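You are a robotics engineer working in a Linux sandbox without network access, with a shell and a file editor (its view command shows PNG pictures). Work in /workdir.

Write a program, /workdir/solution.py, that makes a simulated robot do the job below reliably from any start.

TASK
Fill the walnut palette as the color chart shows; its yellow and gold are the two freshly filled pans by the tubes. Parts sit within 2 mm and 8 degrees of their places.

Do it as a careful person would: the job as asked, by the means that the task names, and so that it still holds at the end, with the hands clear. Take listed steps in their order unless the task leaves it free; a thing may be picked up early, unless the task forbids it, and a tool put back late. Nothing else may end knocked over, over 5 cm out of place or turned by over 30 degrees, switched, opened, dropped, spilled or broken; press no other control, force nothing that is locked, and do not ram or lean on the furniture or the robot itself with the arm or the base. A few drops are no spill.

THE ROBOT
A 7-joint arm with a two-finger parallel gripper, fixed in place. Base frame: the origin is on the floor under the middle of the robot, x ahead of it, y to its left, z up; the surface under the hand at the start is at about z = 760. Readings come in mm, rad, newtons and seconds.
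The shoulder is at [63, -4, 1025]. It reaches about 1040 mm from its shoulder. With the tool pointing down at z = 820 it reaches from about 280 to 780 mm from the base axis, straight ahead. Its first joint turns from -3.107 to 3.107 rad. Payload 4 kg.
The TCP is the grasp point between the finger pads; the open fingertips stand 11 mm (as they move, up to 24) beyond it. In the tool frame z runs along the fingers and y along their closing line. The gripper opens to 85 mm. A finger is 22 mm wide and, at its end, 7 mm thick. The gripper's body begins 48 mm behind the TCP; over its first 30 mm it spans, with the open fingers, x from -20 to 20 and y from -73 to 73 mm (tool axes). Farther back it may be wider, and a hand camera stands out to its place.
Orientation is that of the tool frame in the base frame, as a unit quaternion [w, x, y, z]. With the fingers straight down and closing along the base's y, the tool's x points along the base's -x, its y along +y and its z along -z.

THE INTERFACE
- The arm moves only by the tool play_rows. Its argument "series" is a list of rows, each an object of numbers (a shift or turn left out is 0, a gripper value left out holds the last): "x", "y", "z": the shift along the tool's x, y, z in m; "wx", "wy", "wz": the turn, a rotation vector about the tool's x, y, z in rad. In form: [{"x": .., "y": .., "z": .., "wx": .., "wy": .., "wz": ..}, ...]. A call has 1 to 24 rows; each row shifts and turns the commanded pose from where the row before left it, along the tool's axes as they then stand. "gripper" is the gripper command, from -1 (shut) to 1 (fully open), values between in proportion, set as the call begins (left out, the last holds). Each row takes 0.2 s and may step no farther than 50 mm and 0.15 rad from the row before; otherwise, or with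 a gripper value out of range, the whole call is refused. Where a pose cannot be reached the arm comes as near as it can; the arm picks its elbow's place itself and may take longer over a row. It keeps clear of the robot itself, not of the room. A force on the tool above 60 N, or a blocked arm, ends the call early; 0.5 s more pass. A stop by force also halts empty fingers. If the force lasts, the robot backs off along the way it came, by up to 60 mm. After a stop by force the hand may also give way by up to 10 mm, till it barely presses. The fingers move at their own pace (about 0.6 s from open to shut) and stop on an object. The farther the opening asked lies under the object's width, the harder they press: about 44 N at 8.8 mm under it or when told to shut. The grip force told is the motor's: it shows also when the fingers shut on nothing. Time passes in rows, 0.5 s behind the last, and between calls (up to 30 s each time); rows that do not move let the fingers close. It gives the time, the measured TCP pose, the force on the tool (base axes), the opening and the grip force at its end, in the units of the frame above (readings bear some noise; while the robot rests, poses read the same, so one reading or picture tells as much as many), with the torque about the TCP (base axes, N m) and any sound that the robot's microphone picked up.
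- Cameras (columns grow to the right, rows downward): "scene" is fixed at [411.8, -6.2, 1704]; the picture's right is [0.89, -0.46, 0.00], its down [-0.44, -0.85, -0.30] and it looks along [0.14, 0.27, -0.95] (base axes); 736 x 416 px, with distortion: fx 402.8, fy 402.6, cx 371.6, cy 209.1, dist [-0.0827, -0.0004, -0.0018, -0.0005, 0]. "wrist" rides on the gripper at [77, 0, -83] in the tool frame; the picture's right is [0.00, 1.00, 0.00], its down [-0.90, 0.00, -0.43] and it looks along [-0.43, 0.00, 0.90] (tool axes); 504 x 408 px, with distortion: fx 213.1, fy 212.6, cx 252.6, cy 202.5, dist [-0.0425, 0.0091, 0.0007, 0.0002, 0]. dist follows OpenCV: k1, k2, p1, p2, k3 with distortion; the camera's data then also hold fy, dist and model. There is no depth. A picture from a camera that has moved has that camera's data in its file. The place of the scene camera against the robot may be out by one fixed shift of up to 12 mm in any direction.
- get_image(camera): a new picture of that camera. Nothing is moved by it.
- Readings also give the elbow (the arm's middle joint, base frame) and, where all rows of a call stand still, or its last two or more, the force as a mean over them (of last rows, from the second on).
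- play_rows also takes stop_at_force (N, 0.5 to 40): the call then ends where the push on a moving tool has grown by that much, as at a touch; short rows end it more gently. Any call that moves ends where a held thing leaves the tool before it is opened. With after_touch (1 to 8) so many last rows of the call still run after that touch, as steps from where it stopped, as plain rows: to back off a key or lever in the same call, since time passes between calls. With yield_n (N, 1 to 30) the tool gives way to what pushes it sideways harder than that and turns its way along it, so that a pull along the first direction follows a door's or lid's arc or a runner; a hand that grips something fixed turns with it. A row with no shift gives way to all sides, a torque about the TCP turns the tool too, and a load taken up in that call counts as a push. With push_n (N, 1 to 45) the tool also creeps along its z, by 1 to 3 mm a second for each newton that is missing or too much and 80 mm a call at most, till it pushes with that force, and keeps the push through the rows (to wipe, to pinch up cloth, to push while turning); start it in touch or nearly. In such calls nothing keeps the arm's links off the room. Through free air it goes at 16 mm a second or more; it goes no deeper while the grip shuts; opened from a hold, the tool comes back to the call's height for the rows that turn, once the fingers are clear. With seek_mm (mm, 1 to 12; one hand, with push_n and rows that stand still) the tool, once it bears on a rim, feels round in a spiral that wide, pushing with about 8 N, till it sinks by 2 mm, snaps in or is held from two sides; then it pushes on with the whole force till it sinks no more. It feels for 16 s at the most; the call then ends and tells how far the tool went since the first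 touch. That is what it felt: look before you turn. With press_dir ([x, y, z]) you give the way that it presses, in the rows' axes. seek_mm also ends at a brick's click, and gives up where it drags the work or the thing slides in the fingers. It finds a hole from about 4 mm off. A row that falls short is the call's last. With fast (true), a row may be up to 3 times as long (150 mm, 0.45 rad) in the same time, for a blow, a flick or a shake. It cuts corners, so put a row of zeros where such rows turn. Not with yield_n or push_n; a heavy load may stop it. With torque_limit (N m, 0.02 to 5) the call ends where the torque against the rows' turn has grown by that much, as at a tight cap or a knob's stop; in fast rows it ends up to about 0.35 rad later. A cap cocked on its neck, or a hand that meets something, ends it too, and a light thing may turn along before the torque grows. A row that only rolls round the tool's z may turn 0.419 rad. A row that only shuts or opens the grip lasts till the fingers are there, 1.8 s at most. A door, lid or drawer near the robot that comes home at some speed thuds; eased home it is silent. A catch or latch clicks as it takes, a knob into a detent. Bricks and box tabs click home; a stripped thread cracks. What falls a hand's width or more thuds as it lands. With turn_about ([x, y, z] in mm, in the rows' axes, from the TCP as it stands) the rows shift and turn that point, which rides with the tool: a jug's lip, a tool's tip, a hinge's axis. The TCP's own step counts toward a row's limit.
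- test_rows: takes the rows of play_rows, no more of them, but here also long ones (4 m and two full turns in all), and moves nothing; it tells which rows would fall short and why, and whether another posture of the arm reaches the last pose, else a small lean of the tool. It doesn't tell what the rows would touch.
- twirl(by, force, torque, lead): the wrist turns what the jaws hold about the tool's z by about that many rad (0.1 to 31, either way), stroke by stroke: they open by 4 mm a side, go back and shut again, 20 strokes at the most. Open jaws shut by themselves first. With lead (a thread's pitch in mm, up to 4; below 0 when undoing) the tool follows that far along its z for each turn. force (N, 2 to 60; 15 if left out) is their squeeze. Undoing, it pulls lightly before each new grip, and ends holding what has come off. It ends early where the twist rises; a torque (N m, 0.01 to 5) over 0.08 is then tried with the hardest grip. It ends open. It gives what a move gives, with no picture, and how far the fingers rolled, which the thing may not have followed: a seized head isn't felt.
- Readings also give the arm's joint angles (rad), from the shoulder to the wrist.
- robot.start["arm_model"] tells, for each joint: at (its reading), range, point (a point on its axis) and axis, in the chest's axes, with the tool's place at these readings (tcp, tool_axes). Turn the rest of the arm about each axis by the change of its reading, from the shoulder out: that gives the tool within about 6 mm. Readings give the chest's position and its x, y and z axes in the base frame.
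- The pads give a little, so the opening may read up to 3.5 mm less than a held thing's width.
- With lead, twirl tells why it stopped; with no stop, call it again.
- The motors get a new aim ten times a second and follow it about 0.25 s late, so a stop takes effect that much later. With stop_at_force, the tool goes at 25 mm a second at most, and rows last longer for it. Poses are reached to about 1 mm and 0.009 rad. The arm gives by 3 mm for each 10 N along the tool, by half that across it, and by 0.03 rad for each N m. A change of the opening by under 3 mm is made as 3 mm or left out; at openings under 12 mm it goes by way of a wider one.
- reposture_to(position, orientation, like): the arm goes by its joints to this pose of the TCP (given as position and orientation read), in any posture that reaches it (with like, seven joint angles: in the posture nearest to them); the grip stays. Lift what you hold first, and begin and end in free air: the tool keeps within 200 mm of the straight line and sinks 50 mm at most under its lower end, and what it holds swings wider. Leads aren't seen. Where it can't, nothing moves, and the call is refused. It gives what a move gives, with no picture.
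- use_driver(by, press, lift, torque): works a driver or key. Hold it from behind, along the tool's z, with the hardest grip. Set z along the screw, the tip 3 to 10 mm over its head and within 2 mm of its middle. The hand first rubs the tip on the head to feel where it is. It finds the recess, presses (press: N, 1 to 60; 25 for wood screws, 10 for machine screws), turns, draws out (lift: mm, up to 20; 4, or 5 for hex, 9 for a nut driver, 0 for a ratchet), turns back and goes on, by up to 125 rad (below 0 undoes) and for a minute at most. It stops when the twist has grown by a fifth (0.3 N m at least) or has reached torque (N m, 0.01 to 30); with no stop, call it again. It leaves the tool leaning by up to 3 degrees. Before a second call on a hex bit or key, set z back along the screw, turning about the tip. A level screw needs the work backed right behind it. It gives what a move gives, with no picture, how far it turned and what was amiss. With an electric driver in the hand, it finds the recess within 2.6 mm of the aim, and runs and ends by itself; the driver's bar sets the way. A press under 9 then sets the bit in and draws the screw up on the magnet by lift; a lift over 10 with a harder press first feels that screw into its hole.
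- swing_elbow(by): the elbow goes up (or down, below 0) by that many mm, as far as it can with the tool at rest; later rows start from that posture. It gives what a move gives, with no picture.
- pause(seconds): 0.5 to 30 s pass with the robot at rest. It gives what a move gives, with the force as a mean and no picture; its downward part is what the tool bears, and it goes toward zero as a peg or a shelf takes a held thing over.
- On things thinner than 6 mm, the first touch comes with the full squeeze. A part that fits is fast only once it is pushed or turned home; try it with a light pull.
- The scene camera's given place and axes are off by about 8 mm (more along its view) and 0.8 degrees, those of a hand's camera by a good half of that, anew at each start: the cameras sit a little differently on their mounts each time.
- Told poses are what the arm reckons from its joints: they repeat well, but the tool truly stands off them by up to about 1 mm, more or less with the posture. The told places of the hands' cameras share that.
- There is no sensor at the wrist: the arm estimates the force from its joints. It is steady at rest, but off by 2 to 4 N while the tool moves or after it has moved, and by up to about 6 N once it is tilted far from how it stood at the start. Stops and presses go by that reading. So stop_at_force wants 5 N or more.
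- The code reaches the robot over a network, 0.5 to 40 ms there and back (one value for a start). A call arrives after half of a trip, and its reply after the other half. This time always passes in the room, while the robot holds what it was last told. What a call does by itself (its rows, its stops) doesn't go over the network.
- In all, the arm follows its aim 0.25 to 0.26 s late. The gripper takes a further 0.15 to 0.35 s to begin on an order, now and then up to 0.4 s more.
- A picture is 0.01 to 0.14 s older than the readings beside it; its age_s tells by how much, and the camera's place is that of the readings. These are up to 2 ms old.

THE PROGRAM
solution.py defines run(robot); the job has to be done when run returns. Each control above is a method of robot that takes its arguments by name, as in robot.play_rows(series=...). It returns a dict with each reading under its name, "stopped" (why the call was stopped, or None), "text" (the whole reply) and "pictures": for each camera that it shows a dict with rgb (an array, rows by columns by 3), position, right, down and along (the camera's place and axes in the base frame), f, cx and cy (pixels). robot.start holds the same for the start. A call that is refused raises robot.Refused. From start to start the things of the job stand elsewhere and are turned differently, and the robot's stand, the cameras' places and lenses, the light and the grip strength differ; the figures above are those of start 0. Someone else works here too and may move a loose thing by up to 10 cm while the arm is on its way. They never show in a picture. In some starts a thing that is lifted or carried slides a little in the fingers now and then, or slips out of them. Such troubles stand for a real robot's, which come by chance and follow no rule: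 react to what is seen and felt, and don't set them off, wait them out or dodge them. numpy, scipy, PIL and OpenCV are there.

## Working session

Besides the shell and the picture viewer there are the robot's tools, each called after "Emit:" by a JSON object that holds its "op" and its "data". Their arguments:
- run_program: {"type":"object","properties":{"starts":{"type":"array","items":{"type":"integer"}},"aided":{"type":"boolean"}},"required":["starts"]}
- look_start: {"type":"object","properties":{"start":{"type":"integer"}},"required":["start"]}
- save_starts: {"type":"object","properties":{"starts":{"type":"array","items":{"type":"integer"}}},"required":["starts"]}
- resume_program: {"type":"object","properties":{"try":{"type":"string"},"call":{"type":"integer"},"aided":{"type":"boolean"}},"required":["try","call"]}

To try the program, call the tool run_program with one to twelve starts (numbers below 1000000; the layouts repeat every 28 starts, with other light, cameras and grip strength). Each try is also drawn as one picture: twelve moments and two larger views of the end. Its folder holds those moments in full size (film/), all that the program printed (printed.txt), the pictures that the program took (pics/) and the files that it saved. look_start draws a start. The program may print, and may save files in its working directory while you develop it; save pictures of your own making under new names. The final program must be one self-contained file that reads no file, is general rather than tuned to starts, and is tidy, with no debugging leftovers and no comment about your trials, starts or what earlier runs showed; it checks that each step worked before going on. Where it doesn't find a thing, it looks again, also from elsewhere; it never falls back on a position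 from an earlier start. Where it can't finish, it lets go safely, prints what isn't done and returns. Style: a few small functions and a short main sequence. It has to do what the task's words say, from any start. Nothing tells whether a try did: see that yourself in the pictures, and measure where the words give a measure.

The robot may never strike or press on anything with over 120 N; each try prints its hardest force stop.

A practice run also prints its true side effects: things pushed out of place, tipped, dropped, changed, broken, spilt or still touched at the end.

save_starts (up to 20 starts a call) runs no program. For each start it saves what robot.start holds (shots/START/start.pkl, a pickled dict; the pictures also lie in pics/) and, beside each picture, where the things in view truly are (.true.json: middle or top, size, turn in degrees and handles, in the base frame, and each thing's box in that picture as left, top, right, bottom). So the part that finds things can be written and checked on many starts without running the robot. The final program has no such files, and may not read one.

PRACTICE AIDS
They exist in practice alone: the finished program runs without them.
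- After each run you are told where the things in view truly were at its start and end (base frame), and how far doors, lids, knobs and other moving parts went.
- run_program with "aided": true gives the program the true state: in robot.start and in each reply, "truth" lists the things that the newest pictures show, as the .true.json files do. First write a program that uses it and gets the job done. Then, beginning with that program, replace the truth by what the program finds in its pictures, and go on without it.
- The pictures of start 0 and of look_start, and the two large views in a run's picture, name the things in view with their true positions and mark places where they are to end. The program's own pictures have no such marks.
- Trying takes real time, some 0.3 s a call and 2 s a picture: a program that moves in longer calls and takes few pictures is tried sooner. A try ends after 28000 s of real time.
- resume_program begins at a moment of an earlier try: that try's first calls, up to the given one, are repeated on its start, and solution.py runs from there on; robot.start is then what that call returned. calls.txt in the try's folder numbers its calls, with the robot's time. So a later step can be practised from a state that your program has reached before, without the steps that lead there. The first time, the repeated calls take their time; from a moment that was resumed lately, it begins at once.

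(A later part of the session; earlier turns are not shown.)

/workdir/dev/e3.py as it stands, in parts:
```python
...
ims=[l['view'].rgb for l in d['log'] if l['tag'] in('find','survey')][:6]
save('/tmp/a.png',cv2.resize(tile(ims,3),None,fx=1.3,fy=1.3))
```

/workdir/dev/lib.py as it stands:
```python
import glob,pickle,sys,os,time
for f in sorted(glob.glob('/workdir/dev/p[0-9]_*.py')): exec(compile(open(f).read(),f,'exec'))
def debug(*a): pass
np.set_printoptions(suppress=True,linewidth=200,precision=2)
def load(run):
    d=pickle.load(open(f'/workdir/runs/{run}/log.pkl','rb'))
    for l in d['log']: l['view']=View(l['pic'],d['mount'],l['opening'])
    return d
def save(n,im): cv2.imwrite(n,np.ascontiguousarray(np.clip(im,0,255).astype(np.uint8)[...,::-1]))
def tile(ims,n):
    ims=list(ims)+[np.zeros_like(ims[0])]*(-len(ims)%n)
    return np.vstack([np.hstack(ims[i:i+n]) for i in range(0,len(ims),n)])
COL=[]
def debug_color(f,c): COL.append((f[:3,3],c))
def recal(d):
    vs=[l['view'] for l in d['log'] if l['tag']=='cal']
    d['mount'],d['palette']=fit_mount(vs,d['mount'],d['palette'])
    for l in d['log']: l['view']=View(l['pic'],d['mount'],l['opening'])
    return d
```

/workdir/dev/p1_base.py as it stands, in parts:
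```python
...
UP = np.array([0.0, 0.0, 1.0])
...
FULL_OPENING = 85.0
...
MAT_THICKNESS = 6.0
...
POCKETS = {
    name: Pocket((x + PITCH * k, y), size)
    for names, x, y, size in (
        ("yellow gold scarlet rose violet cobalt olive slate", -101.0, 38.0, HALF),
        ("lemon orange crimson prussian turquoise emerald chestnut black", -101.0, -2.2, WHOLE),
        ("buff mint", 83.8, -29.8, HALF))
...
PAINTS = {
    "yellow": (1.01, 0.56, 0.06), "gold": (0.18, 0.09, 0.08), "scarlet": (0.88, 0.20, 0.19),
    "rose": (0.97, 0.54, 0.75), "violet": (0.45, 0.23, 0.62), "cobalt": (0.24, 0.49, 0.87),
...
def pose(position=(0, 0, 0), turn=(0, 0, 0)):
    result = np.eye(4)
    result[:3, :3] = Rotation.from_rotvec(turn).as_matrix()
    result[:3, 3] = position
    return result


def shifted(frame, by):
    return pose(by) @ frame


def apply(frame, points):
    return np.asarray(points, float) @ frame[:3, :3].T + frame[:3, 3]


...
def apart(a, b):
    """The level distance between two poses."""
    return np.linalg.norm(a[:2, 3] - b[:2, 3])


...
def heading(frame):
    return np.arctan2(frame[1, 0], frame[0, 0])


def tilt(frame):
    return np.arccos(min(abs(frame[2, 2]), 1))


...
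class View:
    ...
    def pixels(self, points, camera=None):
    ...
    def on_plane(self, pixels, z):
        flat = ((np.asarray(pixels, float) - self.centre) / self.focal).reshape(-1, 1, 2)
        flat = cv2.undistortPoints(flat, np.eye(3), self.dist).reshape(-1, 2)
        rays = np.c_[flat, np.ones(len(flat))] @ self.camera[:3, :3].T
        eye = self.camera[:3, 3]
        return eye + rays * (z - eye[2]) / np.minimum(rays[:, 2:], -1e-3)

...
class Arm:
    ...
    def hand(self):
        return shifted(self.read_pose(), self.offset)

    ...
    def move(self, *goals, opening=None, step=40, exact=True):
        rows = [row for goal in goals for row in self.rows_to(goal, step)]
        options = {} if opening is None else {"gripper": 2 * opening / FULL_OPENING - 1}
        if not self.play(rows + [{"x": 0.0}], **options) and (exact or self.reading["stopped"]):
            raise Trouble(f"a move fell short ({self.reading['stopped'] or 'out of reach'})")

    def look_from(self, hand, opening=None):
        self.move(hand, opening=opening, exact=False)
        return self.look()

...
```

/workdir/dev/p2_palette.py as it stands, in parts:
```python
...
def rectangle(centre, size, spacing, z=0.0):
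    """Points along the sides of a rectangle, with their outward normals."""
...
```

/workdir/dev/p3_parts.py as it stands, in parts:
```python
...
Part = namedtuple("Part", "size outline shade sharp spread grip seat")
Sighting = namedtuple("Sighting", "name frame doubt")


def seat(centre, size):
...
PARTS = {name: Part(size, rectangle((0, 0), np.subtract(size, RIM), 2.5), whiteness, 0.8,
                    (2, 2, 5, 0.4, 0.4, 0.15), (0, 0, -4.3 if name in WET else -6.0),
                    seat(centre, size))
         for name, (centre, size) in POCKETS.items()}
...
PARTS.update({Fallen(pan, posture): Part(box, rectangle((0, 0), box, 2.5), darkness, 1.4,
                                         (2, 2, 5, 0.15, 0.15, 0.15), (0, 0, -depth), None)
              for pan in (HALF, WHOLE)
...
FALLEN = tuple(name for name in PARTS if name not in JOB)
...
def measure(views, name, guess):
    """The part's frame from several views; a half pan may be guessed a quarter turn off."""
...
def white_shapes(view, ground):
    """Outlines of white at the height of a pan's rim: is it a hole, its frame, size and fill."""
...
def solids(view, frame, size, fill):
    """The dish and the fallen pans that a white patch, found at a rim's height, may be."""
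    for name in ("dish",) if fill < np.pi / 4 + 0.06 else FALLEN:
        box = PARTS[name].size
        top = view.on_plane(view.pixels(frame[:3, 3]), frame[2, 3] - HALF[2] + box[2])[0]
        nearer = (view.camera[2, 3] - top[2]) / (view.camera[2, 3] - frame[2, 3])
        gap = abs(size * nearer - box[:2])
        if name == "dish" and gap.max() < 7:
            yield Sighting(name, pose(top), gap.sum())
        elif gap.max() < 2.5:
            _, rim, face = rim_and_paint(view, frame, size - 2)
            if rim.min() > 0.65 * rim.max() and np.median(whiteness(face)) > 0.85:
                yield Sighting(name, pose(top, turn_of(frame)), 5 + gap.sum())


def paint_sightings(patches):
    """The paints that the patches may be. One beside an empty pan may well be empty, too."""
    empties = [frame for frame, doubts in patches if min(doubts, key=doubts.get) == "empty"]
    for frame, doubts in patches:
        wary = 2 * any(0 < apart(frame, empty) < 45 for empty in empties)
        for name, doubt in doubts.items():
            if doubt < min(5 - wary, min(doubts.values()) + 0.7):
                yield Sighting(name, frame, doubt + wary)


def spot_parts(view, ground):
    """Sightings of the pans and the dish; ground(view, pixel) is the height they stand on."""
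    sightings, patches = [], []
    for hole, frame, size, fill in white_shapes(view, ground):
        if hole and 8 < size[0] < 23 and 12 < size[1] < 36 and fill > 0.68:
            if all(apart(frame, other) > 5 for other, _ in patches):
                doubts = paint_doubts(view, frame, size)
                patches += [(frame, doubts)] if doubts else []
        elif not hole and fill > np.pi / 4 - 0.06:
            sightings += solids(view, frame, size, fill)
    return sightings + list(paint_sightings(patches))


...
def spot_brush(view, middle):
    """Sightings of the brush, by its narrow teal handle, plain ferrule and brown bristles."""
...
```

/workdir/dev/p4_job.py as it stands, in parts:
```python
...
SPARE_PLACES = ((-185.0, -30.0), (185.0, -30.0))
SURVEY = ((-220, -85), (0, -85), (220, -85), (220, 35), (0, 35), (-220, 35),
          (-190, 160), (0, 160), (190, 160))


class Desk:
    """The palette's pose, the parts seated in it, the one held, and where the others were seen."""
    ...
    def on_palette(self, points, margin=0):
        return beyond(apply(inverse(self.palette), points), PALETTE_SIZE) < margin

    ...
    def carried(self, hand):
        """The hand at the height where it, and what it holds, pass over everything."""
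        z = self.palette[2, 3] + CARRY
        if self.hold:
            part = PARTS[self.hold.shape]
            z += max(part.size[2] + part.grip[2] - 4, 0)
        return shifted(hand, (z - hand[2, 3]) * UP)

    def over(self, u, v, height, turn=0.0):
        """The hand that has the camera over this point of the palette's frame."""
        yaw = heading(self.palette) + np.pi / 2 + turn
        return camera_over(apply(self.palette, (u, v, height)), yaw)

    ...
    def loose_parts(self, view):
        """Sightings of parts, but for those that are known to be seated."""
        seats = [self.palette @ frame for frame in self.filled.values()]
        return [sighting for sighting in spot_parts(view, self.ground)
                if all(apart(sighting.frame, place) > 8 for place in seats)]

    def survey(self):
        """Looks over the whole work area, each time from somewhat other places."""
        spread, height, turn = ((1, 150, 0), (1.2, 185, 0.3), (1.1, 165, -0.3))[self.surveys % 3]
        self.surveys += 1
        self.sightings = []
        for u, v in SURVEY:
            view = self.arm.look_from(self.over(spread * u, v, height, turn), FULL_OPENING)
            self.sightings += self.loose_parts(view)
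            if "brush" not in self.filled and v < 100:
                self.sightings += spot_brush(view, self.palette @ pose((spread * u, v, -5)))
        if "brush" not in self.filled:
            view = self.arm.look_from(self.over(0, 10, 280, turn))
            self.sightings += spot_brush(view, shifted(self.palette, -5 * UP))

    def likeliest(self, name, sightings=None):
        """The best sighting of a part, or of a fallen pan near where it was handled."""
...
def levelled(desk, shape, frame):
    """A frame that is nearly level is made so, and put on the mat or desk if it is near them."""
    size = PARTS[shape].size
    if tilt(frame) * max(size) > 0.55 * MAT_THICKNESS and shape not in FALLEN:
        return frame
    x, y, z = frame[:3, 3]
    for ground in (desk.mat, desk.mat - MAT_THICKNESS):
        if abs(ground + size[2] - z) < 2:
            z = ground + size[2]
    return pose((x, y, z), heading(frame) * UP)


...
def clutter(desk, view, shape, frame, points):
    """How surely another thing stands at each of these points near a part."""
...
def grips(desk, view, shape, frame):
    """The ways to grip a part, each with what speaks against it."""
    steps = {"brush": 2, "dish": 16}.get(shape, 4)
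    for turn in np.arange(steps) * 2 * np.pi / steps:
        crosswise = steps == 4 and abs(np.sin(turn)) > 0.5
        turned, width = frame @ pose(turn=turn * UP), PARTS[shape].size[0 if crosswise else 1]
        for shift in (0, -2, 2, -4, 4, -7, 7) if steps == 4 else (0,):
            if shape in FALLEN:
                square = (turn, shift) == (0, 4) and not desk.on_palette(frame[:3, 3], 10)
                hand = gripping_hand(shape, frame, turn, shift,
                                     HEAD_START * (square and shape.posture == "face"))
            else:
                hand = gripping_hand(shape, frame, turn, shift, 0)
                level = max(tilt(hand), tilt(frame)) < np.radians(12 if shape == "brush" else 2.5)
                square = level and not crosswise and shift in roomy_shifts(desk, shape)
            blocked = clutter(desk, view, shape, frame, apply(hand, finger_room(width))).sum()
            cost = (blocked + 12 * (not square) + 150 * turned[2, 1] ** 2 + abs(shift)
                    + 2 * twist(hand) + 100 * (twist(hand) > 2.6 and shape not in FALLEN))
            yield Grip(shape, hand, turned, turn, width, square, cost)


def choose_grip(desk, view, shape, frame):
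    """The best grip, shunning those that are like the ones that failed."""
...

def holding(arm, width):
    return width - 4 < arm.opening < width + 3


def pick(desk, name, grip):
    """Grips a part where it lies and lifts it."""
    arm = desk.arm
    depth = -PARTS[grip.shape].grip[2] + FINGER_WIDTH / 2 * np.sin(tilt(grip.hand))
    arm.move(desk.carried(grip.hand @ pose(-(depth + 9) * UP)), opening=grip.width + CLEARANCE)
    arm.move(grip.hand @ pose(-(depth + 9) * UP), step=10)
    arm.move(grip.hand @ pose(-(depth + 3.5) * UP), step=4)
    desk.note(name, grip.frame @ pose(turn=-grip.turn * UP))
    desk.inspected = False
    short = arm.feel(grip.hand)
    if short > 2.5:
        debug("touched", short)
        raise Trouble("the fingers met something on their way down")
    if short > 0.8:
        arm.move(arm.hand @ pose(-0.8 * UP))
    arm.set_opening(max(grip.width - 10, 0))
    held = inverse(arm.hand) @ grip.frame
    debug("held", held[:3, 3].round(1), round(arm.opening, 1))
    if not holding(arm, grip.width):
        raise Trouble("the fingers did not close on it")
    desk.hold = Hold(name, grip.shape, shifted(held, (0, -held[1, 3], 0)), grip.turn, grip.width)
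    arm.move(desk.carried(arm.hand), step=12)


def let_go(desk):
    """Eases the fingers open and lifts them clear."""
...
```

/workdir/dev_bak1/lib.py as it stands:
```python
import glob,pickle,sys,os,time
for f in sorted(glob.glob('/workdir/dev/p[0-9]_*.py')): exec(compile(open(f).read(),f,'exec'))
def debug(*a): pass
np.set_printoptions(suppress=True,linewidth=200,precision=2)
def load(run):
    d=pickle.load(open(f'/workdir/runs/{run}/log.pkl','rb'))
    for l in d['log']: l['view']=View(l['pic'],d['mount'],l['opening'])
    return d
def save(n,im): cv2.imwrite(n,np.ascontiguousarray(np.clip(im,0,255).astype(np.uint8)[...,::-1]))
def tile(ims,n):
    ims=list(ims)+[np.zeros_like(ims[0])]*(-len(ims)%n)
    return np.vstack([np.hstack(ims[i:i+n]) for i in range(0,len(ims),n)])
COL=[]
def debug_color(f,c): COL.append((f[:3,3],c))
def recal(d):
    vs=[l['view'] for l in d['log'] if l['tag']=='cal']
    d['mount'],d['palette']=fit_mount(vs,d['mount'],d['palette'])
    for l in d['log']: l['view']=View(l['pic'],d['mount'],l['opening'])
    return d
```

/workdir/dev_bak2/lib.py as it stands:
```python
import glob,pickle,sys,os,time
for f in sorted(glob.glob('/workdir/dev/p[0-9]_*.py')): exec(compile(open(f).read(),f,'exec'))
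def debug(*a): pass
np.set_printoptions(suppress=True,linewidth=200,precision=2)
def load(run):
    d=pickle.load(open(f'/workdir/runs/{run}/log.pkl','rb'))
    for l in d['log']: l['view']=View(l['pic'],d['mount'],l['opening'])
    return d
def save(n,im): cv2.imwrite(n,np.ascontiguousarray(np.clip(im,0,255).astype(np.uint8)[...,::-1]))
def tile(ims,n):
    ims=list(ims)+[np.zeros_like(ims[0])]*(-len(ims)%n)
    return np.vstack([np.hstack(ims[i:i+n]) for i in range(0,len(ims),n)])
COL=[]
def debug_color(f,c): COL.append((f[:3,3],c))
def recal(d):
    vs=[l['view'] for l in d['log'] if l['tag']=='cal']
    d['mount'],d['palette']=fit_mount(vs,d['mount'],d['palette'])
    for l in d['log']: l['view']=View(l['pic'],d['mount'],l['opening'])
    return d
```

```bash
cd /tmp; python3 - <<'E'
exec(open('/workdir/dev/lib.py').read())
d=load('024_start40'); pal=d['palette']; desk=Desk(None,pal)
ims=[];p=np.array((516,373,792.))
for i in (107,109,113,118,119,121):
    v=d['log'][i]['view']; px=v.pixels(p); x,y=px.astype(int)
    if px.min()<45: continue
    c=cv2.resize(v.rgb[y-45:y+45,x-45:x+45],None,fx=3,fy=3,interpolation=cv2.INTER_CUBIC); cv2.putText(c,str(i),(2,14),0,.5,(255,255,0)); ims.append(c)
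    print(i,[(bool(h),s.round(1).tolist(),round(float(f),2)) for h,fr,s,f in white_shapes(v,desk.ground) if np.linalg.norm(fr[:2,3]-p[:2])<12][:8])
save('/tmp/a.png',tile(ims,6))
E
```

```text
107 [(False, [4.5, 5.5], 0.67), (False, [9.7, 10.0], 0.84), (False, [2.9, 9.0], 0.71), (False, [10.1, 26.7], 0.51), (False, [10.7, 27.1], 0.82), (True, [4.3, 15.4], 0.63), (False, [11.1, 27.3], 0.84), (True, [4.3, 15.0], 0.58)]
109 [(False, [5.5, 11.7], 0.38), (False, [10.1, 15.3], 0.87), (False, [10.5, 15.4], 0.91), (False, [10.6, 15.9], 0.91), (False, [10.7, 16.2], 0.91), (False, [10.9, 17.8], 0.85), (False, [11.0, 20.4], 0.8), (False, [11.1, 21.0], 0.82)]
113 [(False, [6.4, 11.9], 0.19), (False, [10.5, 13.4], 0.82), (False, [10.9, 14.3], 0.86), (False, [10.7, 17.4], 0.78), (False, [10.9, 22.4], 0.75), (False, [11.2, 22.6], 0.79), (False, [11.6, 22.6], 0.79), (False, [11.8, 22.9], 0.83)]
119 [(False, [8.8, 10.8], 0.79), (False, [9.2, 11.2], 0.81), (False, [9.9, 11.4], 0.8), (False, [10.1, 11.7], 0.81), (False, [10.4, 13.7], 0.73), (False, [10.6, 20.8], 0.56), (False, [10.9, 26.1], 0.61), (False, [11.2, 27.9], 0.66)]
121 [(False, [10.0, 18.7], 0.74), (False, [11.2, 22.4], 0.8), (False, [15.4, 21.4], 0.71), (False, [19.3, 20.1], 0.7), (False, [20.0, 20.7], 0.72), (False, [17.8, 25.3], 0.72), (False, [17.8, 25.8], 0.73), (False, [18.2, 26.2], 0.73)]
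```

View /tmp/a.png

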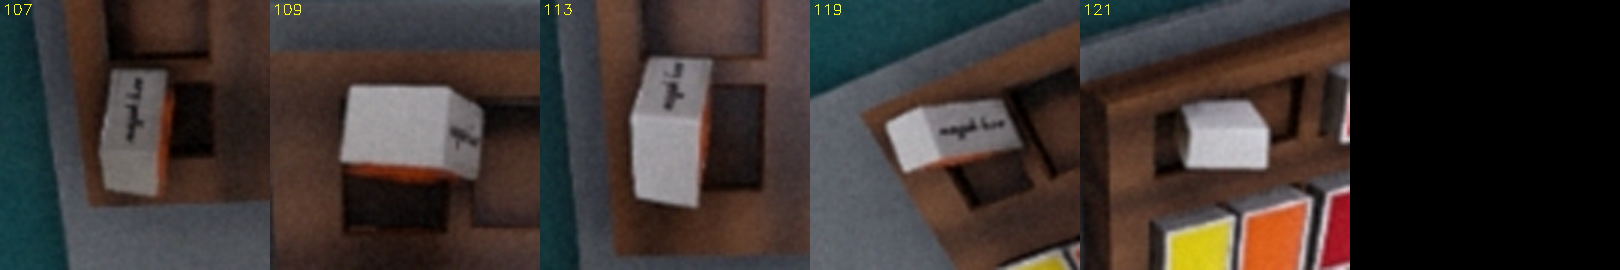

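```bash
cd /workdir/dev; python3 - <<'E'
def rep(s,a,b):
    assert s.count(a)==1,(s.count(a),a)
    return s.replace(a,b)
s=open('p1_base.py').read()
s=rep(s,'"gold": (0.18, 0.09, 0.08)','"gold": (0.21, 0.10, 0.09)')
open('p1_base.py','w').write(s)
s=open('p3_parts.py').read()
old=s[s.index('def paint_sightings'):s.index('def spot_parts')]
s=s.replace(old,'''def paint_sightings(patches):
    """The paints that the patches may be. A grey one beside an empty pan may be empty, too."""
    empties = [frame for frame, doubts in patches if min(doubts, key=doubts.get) == "empty"]
    for frame, doubts in patches:
        if all(apart(frame, empty) > 0 for empty in empties):
            for name, doubt in doubts.items():
                wary = 2 * (name == "slate" and any(apart(frame, empty) < 45 for empty in empties))
                if doubt < min(MOST_DOUBT - wary, min(doubts.values()) + 0.7):
                    yield Sighting(name, frame, doubt + wary)


''')
s=rep(s,'''Sighting = namedtuple("Sighting", "name frame doubt")
''','''Sighting = namedtuple("Sighting", "name frame doubt")
MOST_DOUBT = 5.0
''')
s=rep(s,"if hole and 8 < size[0] < 23 and 12 < size[1] < 36 and fill > 0.68:","if hole and 7 < size[0] < 23 and 11 < size[1] < 36 and fill > 0.64:")
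s=rep(s,'''        gap = abs(size * nearer - box[:2])
        if name == "dish" and gap.max() < 7:
''','''        gap = abs(size * nearer - box[:2])
        foreshortened = gap.min() < 1.5 and (size * nearer / box[:2]).min() > 0.7 and (size * nearer - box[:2]).max() < 1.5
        if name == "dish" and gap.max() < 7:
''')
s=rep(s,"elif gap.max() < 2.5:","elif name != \"dish\" and (gap.max() < 2.5 or foreshortened):")
s=rep(s,"(2, 2, 5, 0.15, 0.15, 0.15), (0, 0, -depth)","(2, 2, 5, 0.3, 0.3, 0.15), (0, 0, -depth)")
open('p3_parts.py','w').write(s)
s=open('p4_job.py').read()
s=rep(s,'''        spread, height, turn = ((1, 150, 0), (1.2, 185, 0.3), (1.1, 165, -0.3))[self.surveys % 3]
        self.surveys += 1
        self.sightings = []
        for u, v in SURVEY:
            view = self.arm.look_from(self.over(spread * u, v, height, turn), FULL_OPENING)
            self.sightings += self.loose_parts(view)
            if "brush" not in self.filled and v < 100:
                self.sightings += spot_brush(view, self.palette @ pose((spread * u, v, -5)))
''','''        side, front, height, turn = SURVEYS[self.surveys % len(SURVEYS)]
        self.surveys += 1
        self.sightings = []
        for u, v in ((-side, front), (0, front), (side, front), (side, 35), (0, 35), (-side, 35),
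                     (30 - side, 160), (0, 160), (side - 30, 160)):
            view = self.arm.look_from(self.over(u, v, height, turn), FULL_OPENING)
            self.sightings += self.loose_parts(view)
            if "brush" not in self.filled and v < 100:
                self.sightings += spot_brush(view, self.palette @ pose((u, v, -5)))
''')
s=rep(s,'''SURVEY = ((-220, -85), (0, -85), (220, -85), (220, 35), (0, 35), (-220, 35),
          (-190, 160), (0, 160), (190, 160))
''','''# How far a survey goes to the palette's sides and front, how high it stays and how it turns the hand.
SURVEYS = ((220, -85, 150, 0), (245, -165, 165, -0.3), (280, -120, 185, 0.3))
''')
s=rep(s,'''    if tilt(frame) * max(size) > 0.55 * MAT_THICKNESS and shape not in FALLEN:
''','''    if tilt(frame) > (0.3 if shape in FALLEN else 0.55 * MAT_THICKNESS / max(size)):
''')
s=rep(s,'''                square = (turn, shift) == (0, 4) and not desk.on_palette(frame[:3, 3], 10)
''','''                square = ((turn, shift) == (0, 4) and tilt(frame) < 0.3
                          and not desk.on_palette(frame[:3, 3], 10))
''')
s=rep(s,'''def holding(arm, width):''','''def way_out(desk, view, shape, frame):
    """A short level step that takes a loose pan off whatever stands right beside it."""
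    if shape not in POCKETS or desk.on_palette(frame[:3, 3]):
        return np.zeros(3)
    around = rectangle((0, 0), np.add(PARTS[shape].size, 7), 2)
    push = -clutter(desk, view, shape, frame, apply(frame, around.points)) @ around.normals
    push = frame[:3, :3] @ push * (1, 1, 0)
    return 3 * push / max(np.linalg.norm(push), 2)


def holding(arm, width):''')
s=rep(s,'''def pick(desk, name, grip):
    """Grips a part where it lies and lifts it."""''','''def pick(desk, name, grip, step_aside):
    """Grips a part where it lies, draws it aside and lifts it."""''')
s=rep(s,'''    arm.move(desk.carried(arm.hand), step=12)


def let_go''','''    if np.linalg.norm(step_aside) > 1:
        debug("aside", step_aside.round(1))
        arm.move(shifted(arm.hand, step_aside + 0.5 * UP), step=1)
    arm.move(desk.carried(arm.hand), step=12)


def let_go''')
s=rep(s,"pick(desk, name, grip)\n","pick(desk, name, grip, way_out(desk, view, shape, frame))\n")
open('p4_job.py','w').write(s)
E
cd /tmp; sed -i 's/01\[47\]\*/0[12][47]_*/' e4.py; OMP_NUM_THREADS=1 python3 e4.py | awk '{print}' | cut -c1-150 | grep -E "024|false"; python3 - <<'E'
exec(open('/workdir/dev/lib.py').read())
def debug(*a): print(*a)
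d=load('024_start40'); pal=d['palette']; desk=Desk(None,pal); desk.handled['yellow']=pal@PARTS['yellow'].seat
V=[d['log'][i]['view'] for i in (113,107)]
S=spot_parts(V[0],desk.ground); print([(s.name.posture,s.name.pan,round(s.doubt,1),s.frame[:3,3]) for s in S if s.name in FALLEN])
s=desk.likeliest('yellow',S); f=measure(V,s.name,s.frame); print(f); g=choose_grip(desk,V[0],s.name,f)
for run,p,i in (('024_start40',(628,430,770),134),('024_start43',(598,-90,770),105)):
    d=load(run); desk=Desk(None,d['palette']); v=d['log'][i]['view']; s=desk.likeliest('gold',spot_parts(v,desk.ground)); f=measure([v],'gold',s.frame) if '43' in run else measure([v,d['log'][i+1]['view']],'gold',s.frame)
    f=pose((*v.on_plane(v.pixels(f[:3,3]),770)[0],),heading(f)*UP)
    print(s.doubt,pose(turn=-heading(d['palette'])*UP)[:3,:3]@way_out(desk,v,'gold',f)); choose_grip(desk,v,'gold',f)
E
```

```text
014_start20 [0.7, 1.5, 1.1, 1.4, 0.9, 1.5] {'false gold': [3.7]}
017_start25 [1.1, 2.4, 1.0, 0.9, 1.1, 1.5] {'false slate': [4.2]}
017_start38 [0.8, 1.2, 1.0, 0.8, 1.1, 1.1] {'false gold': [4.1]}
024_start31 [3.9, 3.0, 1.0, 0.7, 1.2, 1.2] {}
024_start35 [1.0, 1.9, 0.7, 0.8, 0.8, 1.1] {}
024_start37 [1.4, 3.0, 0.8, 0.9, 1.1, 1.1] {}
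024_start39 [1.0, 1.7, 1.0, 1.1, 1.0, 1.3] {}
024_start40 [1.3, 2.3, 0.8, 2.2, 0.9, 1.9] {'false gold': [4.2]}
024_start41 [0.9, 1.8, 1.1, 1.0, 0.9, 0.9] {}
024_start42 [0.7, 1.7, 0.8, 2.0, 0.7, 1.1] {'false yellow': [1.9]}
024_start43 [1.7, 0.9, 1.1, 3.3, 1.7, 1.1] {}
024_start44 [1.1, 1.3, 0.8, 1.2, 1.1, 1.4] {}
024_start45 [0.7, 1.0, 1.0, 0.9, 1.4, 1.0] {}
024_start46 [1.7, 2.5, 0.9, 1.5, 0.6, 0.7] {}
024_start47 [1.6, 1.4, 1.3, 1.4, 1.3, 1.3] {}
[('side', (16.0, 19.0, 10.0), np.float64(10.8), array([515.62, 376.16, 796.65])), ('end', (16.0, 19.0, 10.0), np.float64(7.9), array([515.78, 375.72, 799.65])), ('side', (19.0, 30.0, 10.0), np.float64(14.9), array([517.9 , 372.79, 799.65])), ('end', (19.0, 30.0, 10.0), np.float64(5.5), array([518.25, 371.48, 810.65])), ('side', (19.0, 30.0, 10.0), np.float64(14.9), array([517.89, 372.76, 799.65])), ('end', (19.0, 30.0, 10.0), np.float64(5.3), array([518.24, 371.45, 810.65])), ('side', (19.0, 30.0, 10.0), np.float64(14.9), array([517.87, 372.71, 799.65])), ('end', (19.0, 30.0, 10.0), np.float64(5.1), array([518.23, 371.41, 810.65])), ('side', (19.0, 30.0, 10.0), np.float64(14.8), array([517.87, 372.69, 799.65])), ('end', (19.0, 30.0, 10.0), np.float64(5.1), array([518.22, 371.39, 810.65])), ('side', (19.0, 30.0, 10.0), np.float64(14.7), array([517.84, 372.7 , 799.65])), ('end', (19.0, 30.0, 10.0), np.float64(5.2), array([518.2 , 371.39, 810.65])), ('side', (19.0, 30.0, 10.0), np.float64(14.8), array([517.91, 372.76, 799.65])), ('end', (19.0, 30.0, 10.0), np.float64(5.4), array([518.26, 371.45, 810.65])), ('end', (19.0, 30.0, 10.0), np.float64(5.5), array([518.24, 371.41, 810.65])), ('end', (19.0, 30.0, 10.0), np.float64(5.7), array([518.26, 371.35, 810.65])), ('end', (19.0, 30.0, 10.0), np.float64(5.8), array([518.23, 371.35,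 810.65])), ('end', (19.0, 30.0, 10.0), np.float64(6.0), array([518.22, 371.3 , 810.65]))]
measure Fallen(pan=(16.0, 19.0, 10.0), posture='end') [515.  375.8 799.2] 26.6 1.0 40
[[  0.77  -0.59  -0.24 515.04]
 [  0.64   0.67   0.37 375.85]
 [ -0.06  -0.44   0.89 799.22]
 [  0.     0.     0.     1.  ]]
grip Fallen(pan=(16.0, 19.0, 10.0), posture='end') 4.7 [ 0.  0. -7.] False 16 3
measure gold [628.7 429.7 771.2] 2.1 1.0 48
1.0967543695668427 [ 0.01 -3.    0.  ]
grip gold 4.7 [-7.   0.  -4.3] False 20 0
measure gold [598.3 -89.  773.5] 7.3 1.0 24
2.4398615625292726 [ 0.19 -2.99  0.  ]
grip gold 4.7 [-7.   0.  -4.3] False 20 0
```

```bash
cd /workdir/dev; ls; wc -l p*.py; cat p1_base.py
```

```text
ba0.pkl
ba0.py
build.sh
cam.py
dbg.py
e1.py
e2.py
e3.py
lib.py
mv.py
p1_base.py
p2_palette.py
p3_parts.py
p4_job.py
p5_main.py
t_brush.py
t_job.py
t_rep.py
t_res.py
t_survey.py
t_top.py
t_wet.py
t_wet2.py
t_wet3.py
  334 p1_base.py
  251 p2_palette.py
  214 p3_parts.py
  508 p4_job.py
   54 p5_main.py
 1361 total
"""Fill the walnut watercolor palette as its color chart shows.

Lengths are in mm, poses are 4 x 4 matrices. A hand pose has the tool's axes
and its origin between the tips of the nearly shut fingers.
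"""
from collections import namedtuple

import cv2
import numpy as np
from scipy.ndimage import gaussian_filter1d
from scipy.optimize import least_squares
from scipy.spatial.transform import Rotation

UP = np.array([0.0, 0.0, 1.0])

# The robot.
TIP = 23.7                        # fingertips beyond the TCP
WRIST = 333.0                     # wrist centre behind the fingertips
SHOULDER = np.array([60.0, 0.0, 1025.0])
WRIST_RANGE = (262.0, 726.0)      # usable distances from shoulder to wrist centre
FULL_OPENING = 85.0
FINGER_WIDTH, FINGER_THICKNESS = 22.0, 7.0

# The desk and the palette. The palette's frame lies in the middle of its top,
# x to the chart's right and y to the chart's top.
NOMINAL_DESK = 760.0
MAT_THICKNESS = 6.0
PALETTE_SIZE = (245.2, 111.0, 16.0)
RECESS_DEPTH, BEVEL, POCKET_PLAY, PITCH = 5.0, 1.0, 1.2, 22.0
WELL_CENTRE, WELL_RADIUS = (93.5, 18.0), 19.7
GROOVE_CENTRE, GROOVE_SIZE = (-16.0, -40.8), (172.4, 10.6)

# The parts. A part's frame lies in the middle of its top, with the axes that
# the palette has once the part is in its place.
HALF, WHOLE, RIM = (16.0, 19.0, 10.0), (19.0, 30.0, 10.0), 1.2
DISH = (42.0, 42.0, 17.0)
BRUSH = (168.0, 9.0, 9.0)
HANDLE_END, FERRULE_END = 39.0, 60.5

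# The chart, row by row from the left.
Pocket = namedtuple("Pocket", "centre size")
POCKETS = {
    name: Pocket((x + PITCH * k, y), size)
    for names, x, y, size in (
        ("yellow gold scarlet rose violet cobalt olive slate", -101.0, 38.0, HALF),
        ("lemon orange crimson prussian turquoise emerald chestnut black", -101.0, -2.2, WHOLE),
        ("buff mint", 83.8, -29.8, HALF))
    for k, name in enumerate(names.split())}

WET = ("yellow", "gold")

# The paints' colors, as a share of the white of the pan's rim.
PAINTS = {
    "yellow": (1.01, 0.56, 0.06), "gold": (0.21, 0.10, 0.09), "scarlet": (0.88, 0.20, 0.19),
    "rose": (0.97, 0.54, 0.75), "violet": (0.45, 0.23, 0.62), "cobalt": (0.24, 0.49, 0.87),
    "olive": (0.56, 0.69, 0.22), "slate": (0.59, 0.63, 0.68), "lemon": (1.06, 0.99, 0.21),
    "orange": (1.02, 0.55, 0.23), "crimson": (0.79, 0.17, 0.22), "prussian": (0.20, 0.30, 0.70),
    "turquoise": (0.22, 0.71, 0.72), "emerald": (0.25, 0.56, 0.30), "chestnut": (0.63, 0.35, 0.23),
    "black": (0.18, 0.18, 0.19), "buff": (0.98, 0.90, 0.70), "mint": (0.44, 0.89, 0.81),
    "empty": (0.24, 0.23, 0.23)}


class Trouble(Exception):
    """A step did not work out."""


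class Lost(Trouble):
    """A thing is not found."""


# ---------------------------------------------------------------- geometry

def pose(position=(0, 0, 0), turn=(0, 0, 0)):
    result = np.eye(4)
    result[:3, :3] = Rotation.from_rotvec(turn).as_matrix()
    result[:3, 3] = position
    return result


def shifted(frame, by):
    return pose(by) @ frame


def apply(frame, points):
    return np.asarray(points, float) @ frame[:3, :3].T + frame[:3, 3]


def inverse(frame):
    return np.linalg.inv(frame)


def apart(a, b):
    """The level distance between two poses."""
    return np.linalg.norm(a[:2, 3] - b[:2, 3])


def turn_of(frame):
    return Rotation.from_matrix(frame[:3, :3]).as_rotvec()


def heading(frame):
    return np.arctan2(frame[1, 0], frame[0, 0])


def tilt(frame):
    return np.arccos(min(abs(frame[2, 2]), 1))


def wrap(angle, period=2 * np.pi):
    return (angle + period / 2) % period - period / 2


def unit(vectors):
    return vectors / np.maximum(np.linalg.norm(vectors, axis=-1, keepdims=True), 1e-9)


def turn_between(a, b):
    return unit(np.cross(a, b)) * np.arccos(np.clip(a @ b, -1, 1))


def azimuth(position):
    return np.arctan2(position[1] - SHOULDER[1], position[0] - SHOULDER[0])


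def hand_pose(position, yaw, lean=(0, 0, 0)):
    """Fingers down but for the lean, with the camera's side toward yaw."""
    return pose(position, lean) @ pose(turn=yaw * UP) @ pose(turn=(np.pi, 0, 0))


def yaw_and_lean(hand):
    """The yaw is counted so that the last joint stays inside its range."""
    lean = turn_between(-UP, hand[:3, 2])
    outward = azimuth(hand[:3, 3])
    return outward + wrap(heading(pose(turn=-lean) @ hand) - outward), lean


def twist(hand):
    """How far the last joint stands from the middle of its range."""
    return abs(yaw_and_lean(hand)[0] - azimuth(hand[:3, 3]))


def within_reach(hand):
    """The hand pose, leant about the fingertips just enough to be reached."""
    for _ in range(20):
        wrist = apply(hand, (0, 0, -WRIST)) - SHOULDER
        span = np.linalg.norm(wrist)
        excess = span - np.clip(span, *WRIST_RANGE)
        if abs(excess) < 0.1:
            break
        tips = hand[:3, 3]
        hand = pose(tips, unit(np.cross(wrist, UP)) * excess / WRIST) @ shifted(hand, -tips)
    return hand


def path(start, goal, step):
    """Reachable hand poses along the straight line, one for each row."""
    (yaw0, lean0), (yaw1, lean1) = yaw_and_lean(start), yaw_and_lean(goal)
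    shift = goal[:3, 3] - start[:3, 3]
    turn = abs(yaw1 - yaw0) + np.linalg.norm(lean1 - lean0)
    count = int(max(np.linalg.norm(shift) / step, turn / 0.12)) + 1
    return [within_reach(hand_pose(start[:3, 3] + k * shift, yaw0 + k * (yaw1 - yaw0),
                                   lean0 + k * (lean1 - lean0)))
            for k in np.arange(1, count + 1) / count]


# ---------------------------------------------------------------- camera

NOMINAL_MOUNT = (pose((77.0, 0.0, -82.3 - TIP), (0, np.radians(-25.5), 0))
                 @ pose(turn=np.pi / 2 * UP))


class View:
    """A picture; one of the wrist camera comes with that camera's mount and the grip's opening."""

    def __init__(self, picture, mount=NOMINAL_MOUNT, opening=None):
        self.rgb = picture["rgb"].astype(np.float32)
        self.focal = np.array([picture["f"], picture["fy"]])
        self.centre = np.array([picture["cx"], picture["cy"]])
        self.dist = np.array(picture["dist"], float)
        axes = np.transpose([picture["right"], picture["down"], picture["along"]])
        told = pose(picture["position"], Rotation.from_matrix(axes).as_rotvec())
        self.hand = told @ inverse(NOMINAL_MOUNT)
        self.camera = self.hand @ mount
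        self.opening = opening

    def pixels(self, points, camera=None):
        local = apply(inverse(self.camera if camera is None else camera), points)
        flat = np.clip(local[..., :2] / np.maximum(local[..., 2:], 1.0), -2, 2)
        x, y = flat[..., 0], flat[..., 1]
        k1, k2, p1, p2, k3 = self.dist
        r2 = x * x + y * y
        gain = 1 + r2 * (k1 + r2 * (k2 + r2 * k3))
        bent = np.stack([x * gain + 2 * p1 * x * y + p2 * (r2 + 2 * x * x),
                         y * gain + 2 * p2 * x * y + p1 * (r2 + 2 * y * y)], -1)
        return bent * self.focal + self.centre

    def on_plane(self, pixels, z):
        flat = ((np.asarray(pixels, float) - self.centre) / self.focal).reshape(-1, 1, 2)
        flat = cv2.undistortPoints(flat, np.eye(3), self.dist).reshape(-1, 2)
        rays = np.c_[flat, np.ones(len(flat))] @ self.camera[:3, :3].T
        eye = self.camera[:3, 3]
        return eye + rays * (z - eye[2]) / np.minimum(rays[:, 2:], -1e-3)

    def shows(self, pixels):
        """Which pixels lie in the picture and clear of the gripper."""
        height, width = self.rgb.shape[:2]
        inside = np.all((pixels > 1) & (pixels < (width - 2, height - 2)), axis=-1)
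        if self.opening is None:
            return inside
        x, y = np.moveaxis((pixels - self.centre) / self.focal, -1, 0)
        between = (abs(x) < self.opening / 250 - 0.04) & (y < 0.55)
        return inside & ((y < 0.04 + self.opening / 1100) | between)

    def sample(self, pixels, image=None):
        grid = pixels.reshape(len(pixels), -1, 2).astype(np.float32)
        image = self.rgb if image is None else image
        values = cv2.remap(image, grid, None, cv2.INTER_CUBIC, borderMode=cv2.BORDER_REPLICATE)
        return values.reshape(pixels.shape[:-1] + image.shape[2:])

    def top_view(self, frame, xs, ys):
        """The colors on a grid in the frame's plane, and which of them are seen."""
        x, y = np.meshgrid(xs, ys)
        pixels = self.pixels(apply(frame, np.stack([x, y, 0 * x], -1)))
        return self.sample(pixels), self.shows(pixels)


# ---------------------------------------------------------------- arm

class Arm:
    """Moves the hand and takes its pictures."""

    def __init__(self, robot):
        self.robot = robot
        self.mount = NOMINAL_MOUNT
        self.offsets = []             # the hand by the camera's data, less the hand as read
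        self.reading = robot.start
        self.aim = self.read_pose()

    def read_pose(self):
        w, x, y, z = self.reading["orientation"]
        turn = Rotation.from_quat([x, y, z, w]).as_rotvec()
        return pose(self.reading["position"], turn) @ pose(TIP * UP)

    @property
    def offset(self):
        return np.mean(self.offsets[-4:], axis=0) if self.offsets else np.zeros(3)

    @property
    def hand(self):
        return shifted(self.read_pose(), self.offset)

    @property
    def opening(self):
        return self.reading["gripper_width"]

    def look(self):
        picture = self.robot.get_image(camera="wrist")["pictures"]["wrist"]
        view = View(picture, self.mount, self.opening)
        self.offsets.append(view.hand[:3, 3] - self.read_pose()[:3, 3])
        return view

    def look_from_above(self):
        return View(self.robot.get_image(camera="scene")["pictures"]["scene"])

    def rows_to(self, goal, step):
        rows = []
        for hand in path(self.aim, shifted(goal, -self.offset), step):
            change = pose(TIP * UP) @ inverse(self.aim) @ hand @ pose(-TIP * UP)
            parts = int(max(np.linalg.norm(change[:3, 3]) / 49,
                            np.linalg.norm(turn_of(change)) / 0.149)) + 1
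            row = np.r_[change[:3, 3] / 1000, turn_of(change)] / parts
            rows += [dict(zip(("x", "y", "z", "wx", "wy", "wz"), map(float, row)))] * parts
            self.aim = (self.aim @ np.linalg.matrix_power(
                pose(-TIP * UP) @ pose(row[:3] * 1000, row[3:]) @ pose(TIP * UP), parts))
        return rows

    def play(self, rows, **options):
        """Plays the rows; tells whether they ran to their end. The next rows mend what is missed."""
        for first in range(0, len(rows), 24):
            self.reading = self.robot.play_rows(series=rows[first:first + 24], **options)
            if self.reading["stopped"]:
                break
        reached = self.read_pose()
        miss = inverse(self.aim) @ reached
        self.aim[:3, 3] = reached[:3, 3]
        if np.linalg.norm(turn_of(miss)) > 0.03:
            self.aim = reached
        return not self.reading["stopped"] and np.linalg.norm(miss[:3, 3]) < 6

    def move(self, *goals, opening=None, step=40, exact=True):
        rows = [row for goal in goals for row in self.rows_to(goal, step)]
        options = {} if opening is None else {"gripper": 2 * opening / FULL_OPENING - 1}
        if not self.play(rows + [{"x": 0.0}], **options) and (exact or self.reading["stopped"]):
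            raise Trouble(f"a move fell short ({self.reading['stopped'] or 'out of reach'})")

    def look_from(self, hand, opening=None):
        self.move(hand, opening=opening, exact=False)
        return self.look()

    def feel(self, goal, forces=(5, 9), step=1.5):
        """Moves slowly till it touches, heeding a light touch only if a firmer one confirms it.

        Tells how far above the goal the hand has stopped.
        """
        for force in forces:
            self.play(self.rows_to(goal, step), stop_at_force=force)
            short = self.hand[2, 3] - goal[2, 3]
            if short < 0.8:
                break
        return short

    def set_opening(self, opening):
        self.play([{"x": 0.0}] * 2, gripper=2 * opening / FULL_OPENING - 1)

    def take_posture(self):
        """Brings the elbow up and the last joint to the middle of its range."""
        outward = azimuth(self.aim[:3, 3])
        tips = SHOULDER + 400 * np.array([np.cos(outward), np.sin(outward), 0])
        goal = hand_pose(tips, outward)
        x, y, z, w = Rotation.from_rotvec(turn_of(goal)).as_quat()
        try:
            self.reading = self.robot.reposture_to(
                position=list(tips + TIP * UP), orientation=[w, x, y, z],
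                like=[outward, 0.3, 0.0, 1.5, 0.0, 1.35, 0.0])
        except self.robot.Refused:
            self.reading = self.robot.swing_elbow(by=300)
        self.aim = self.read_pose()


def camera_over(position, yaw):
    """The upright hand pose that puts the camera at this position."""
    return hand_pose(position, yaw) @ pose(-NOMINAL_MOUNT[:3, 3])
```

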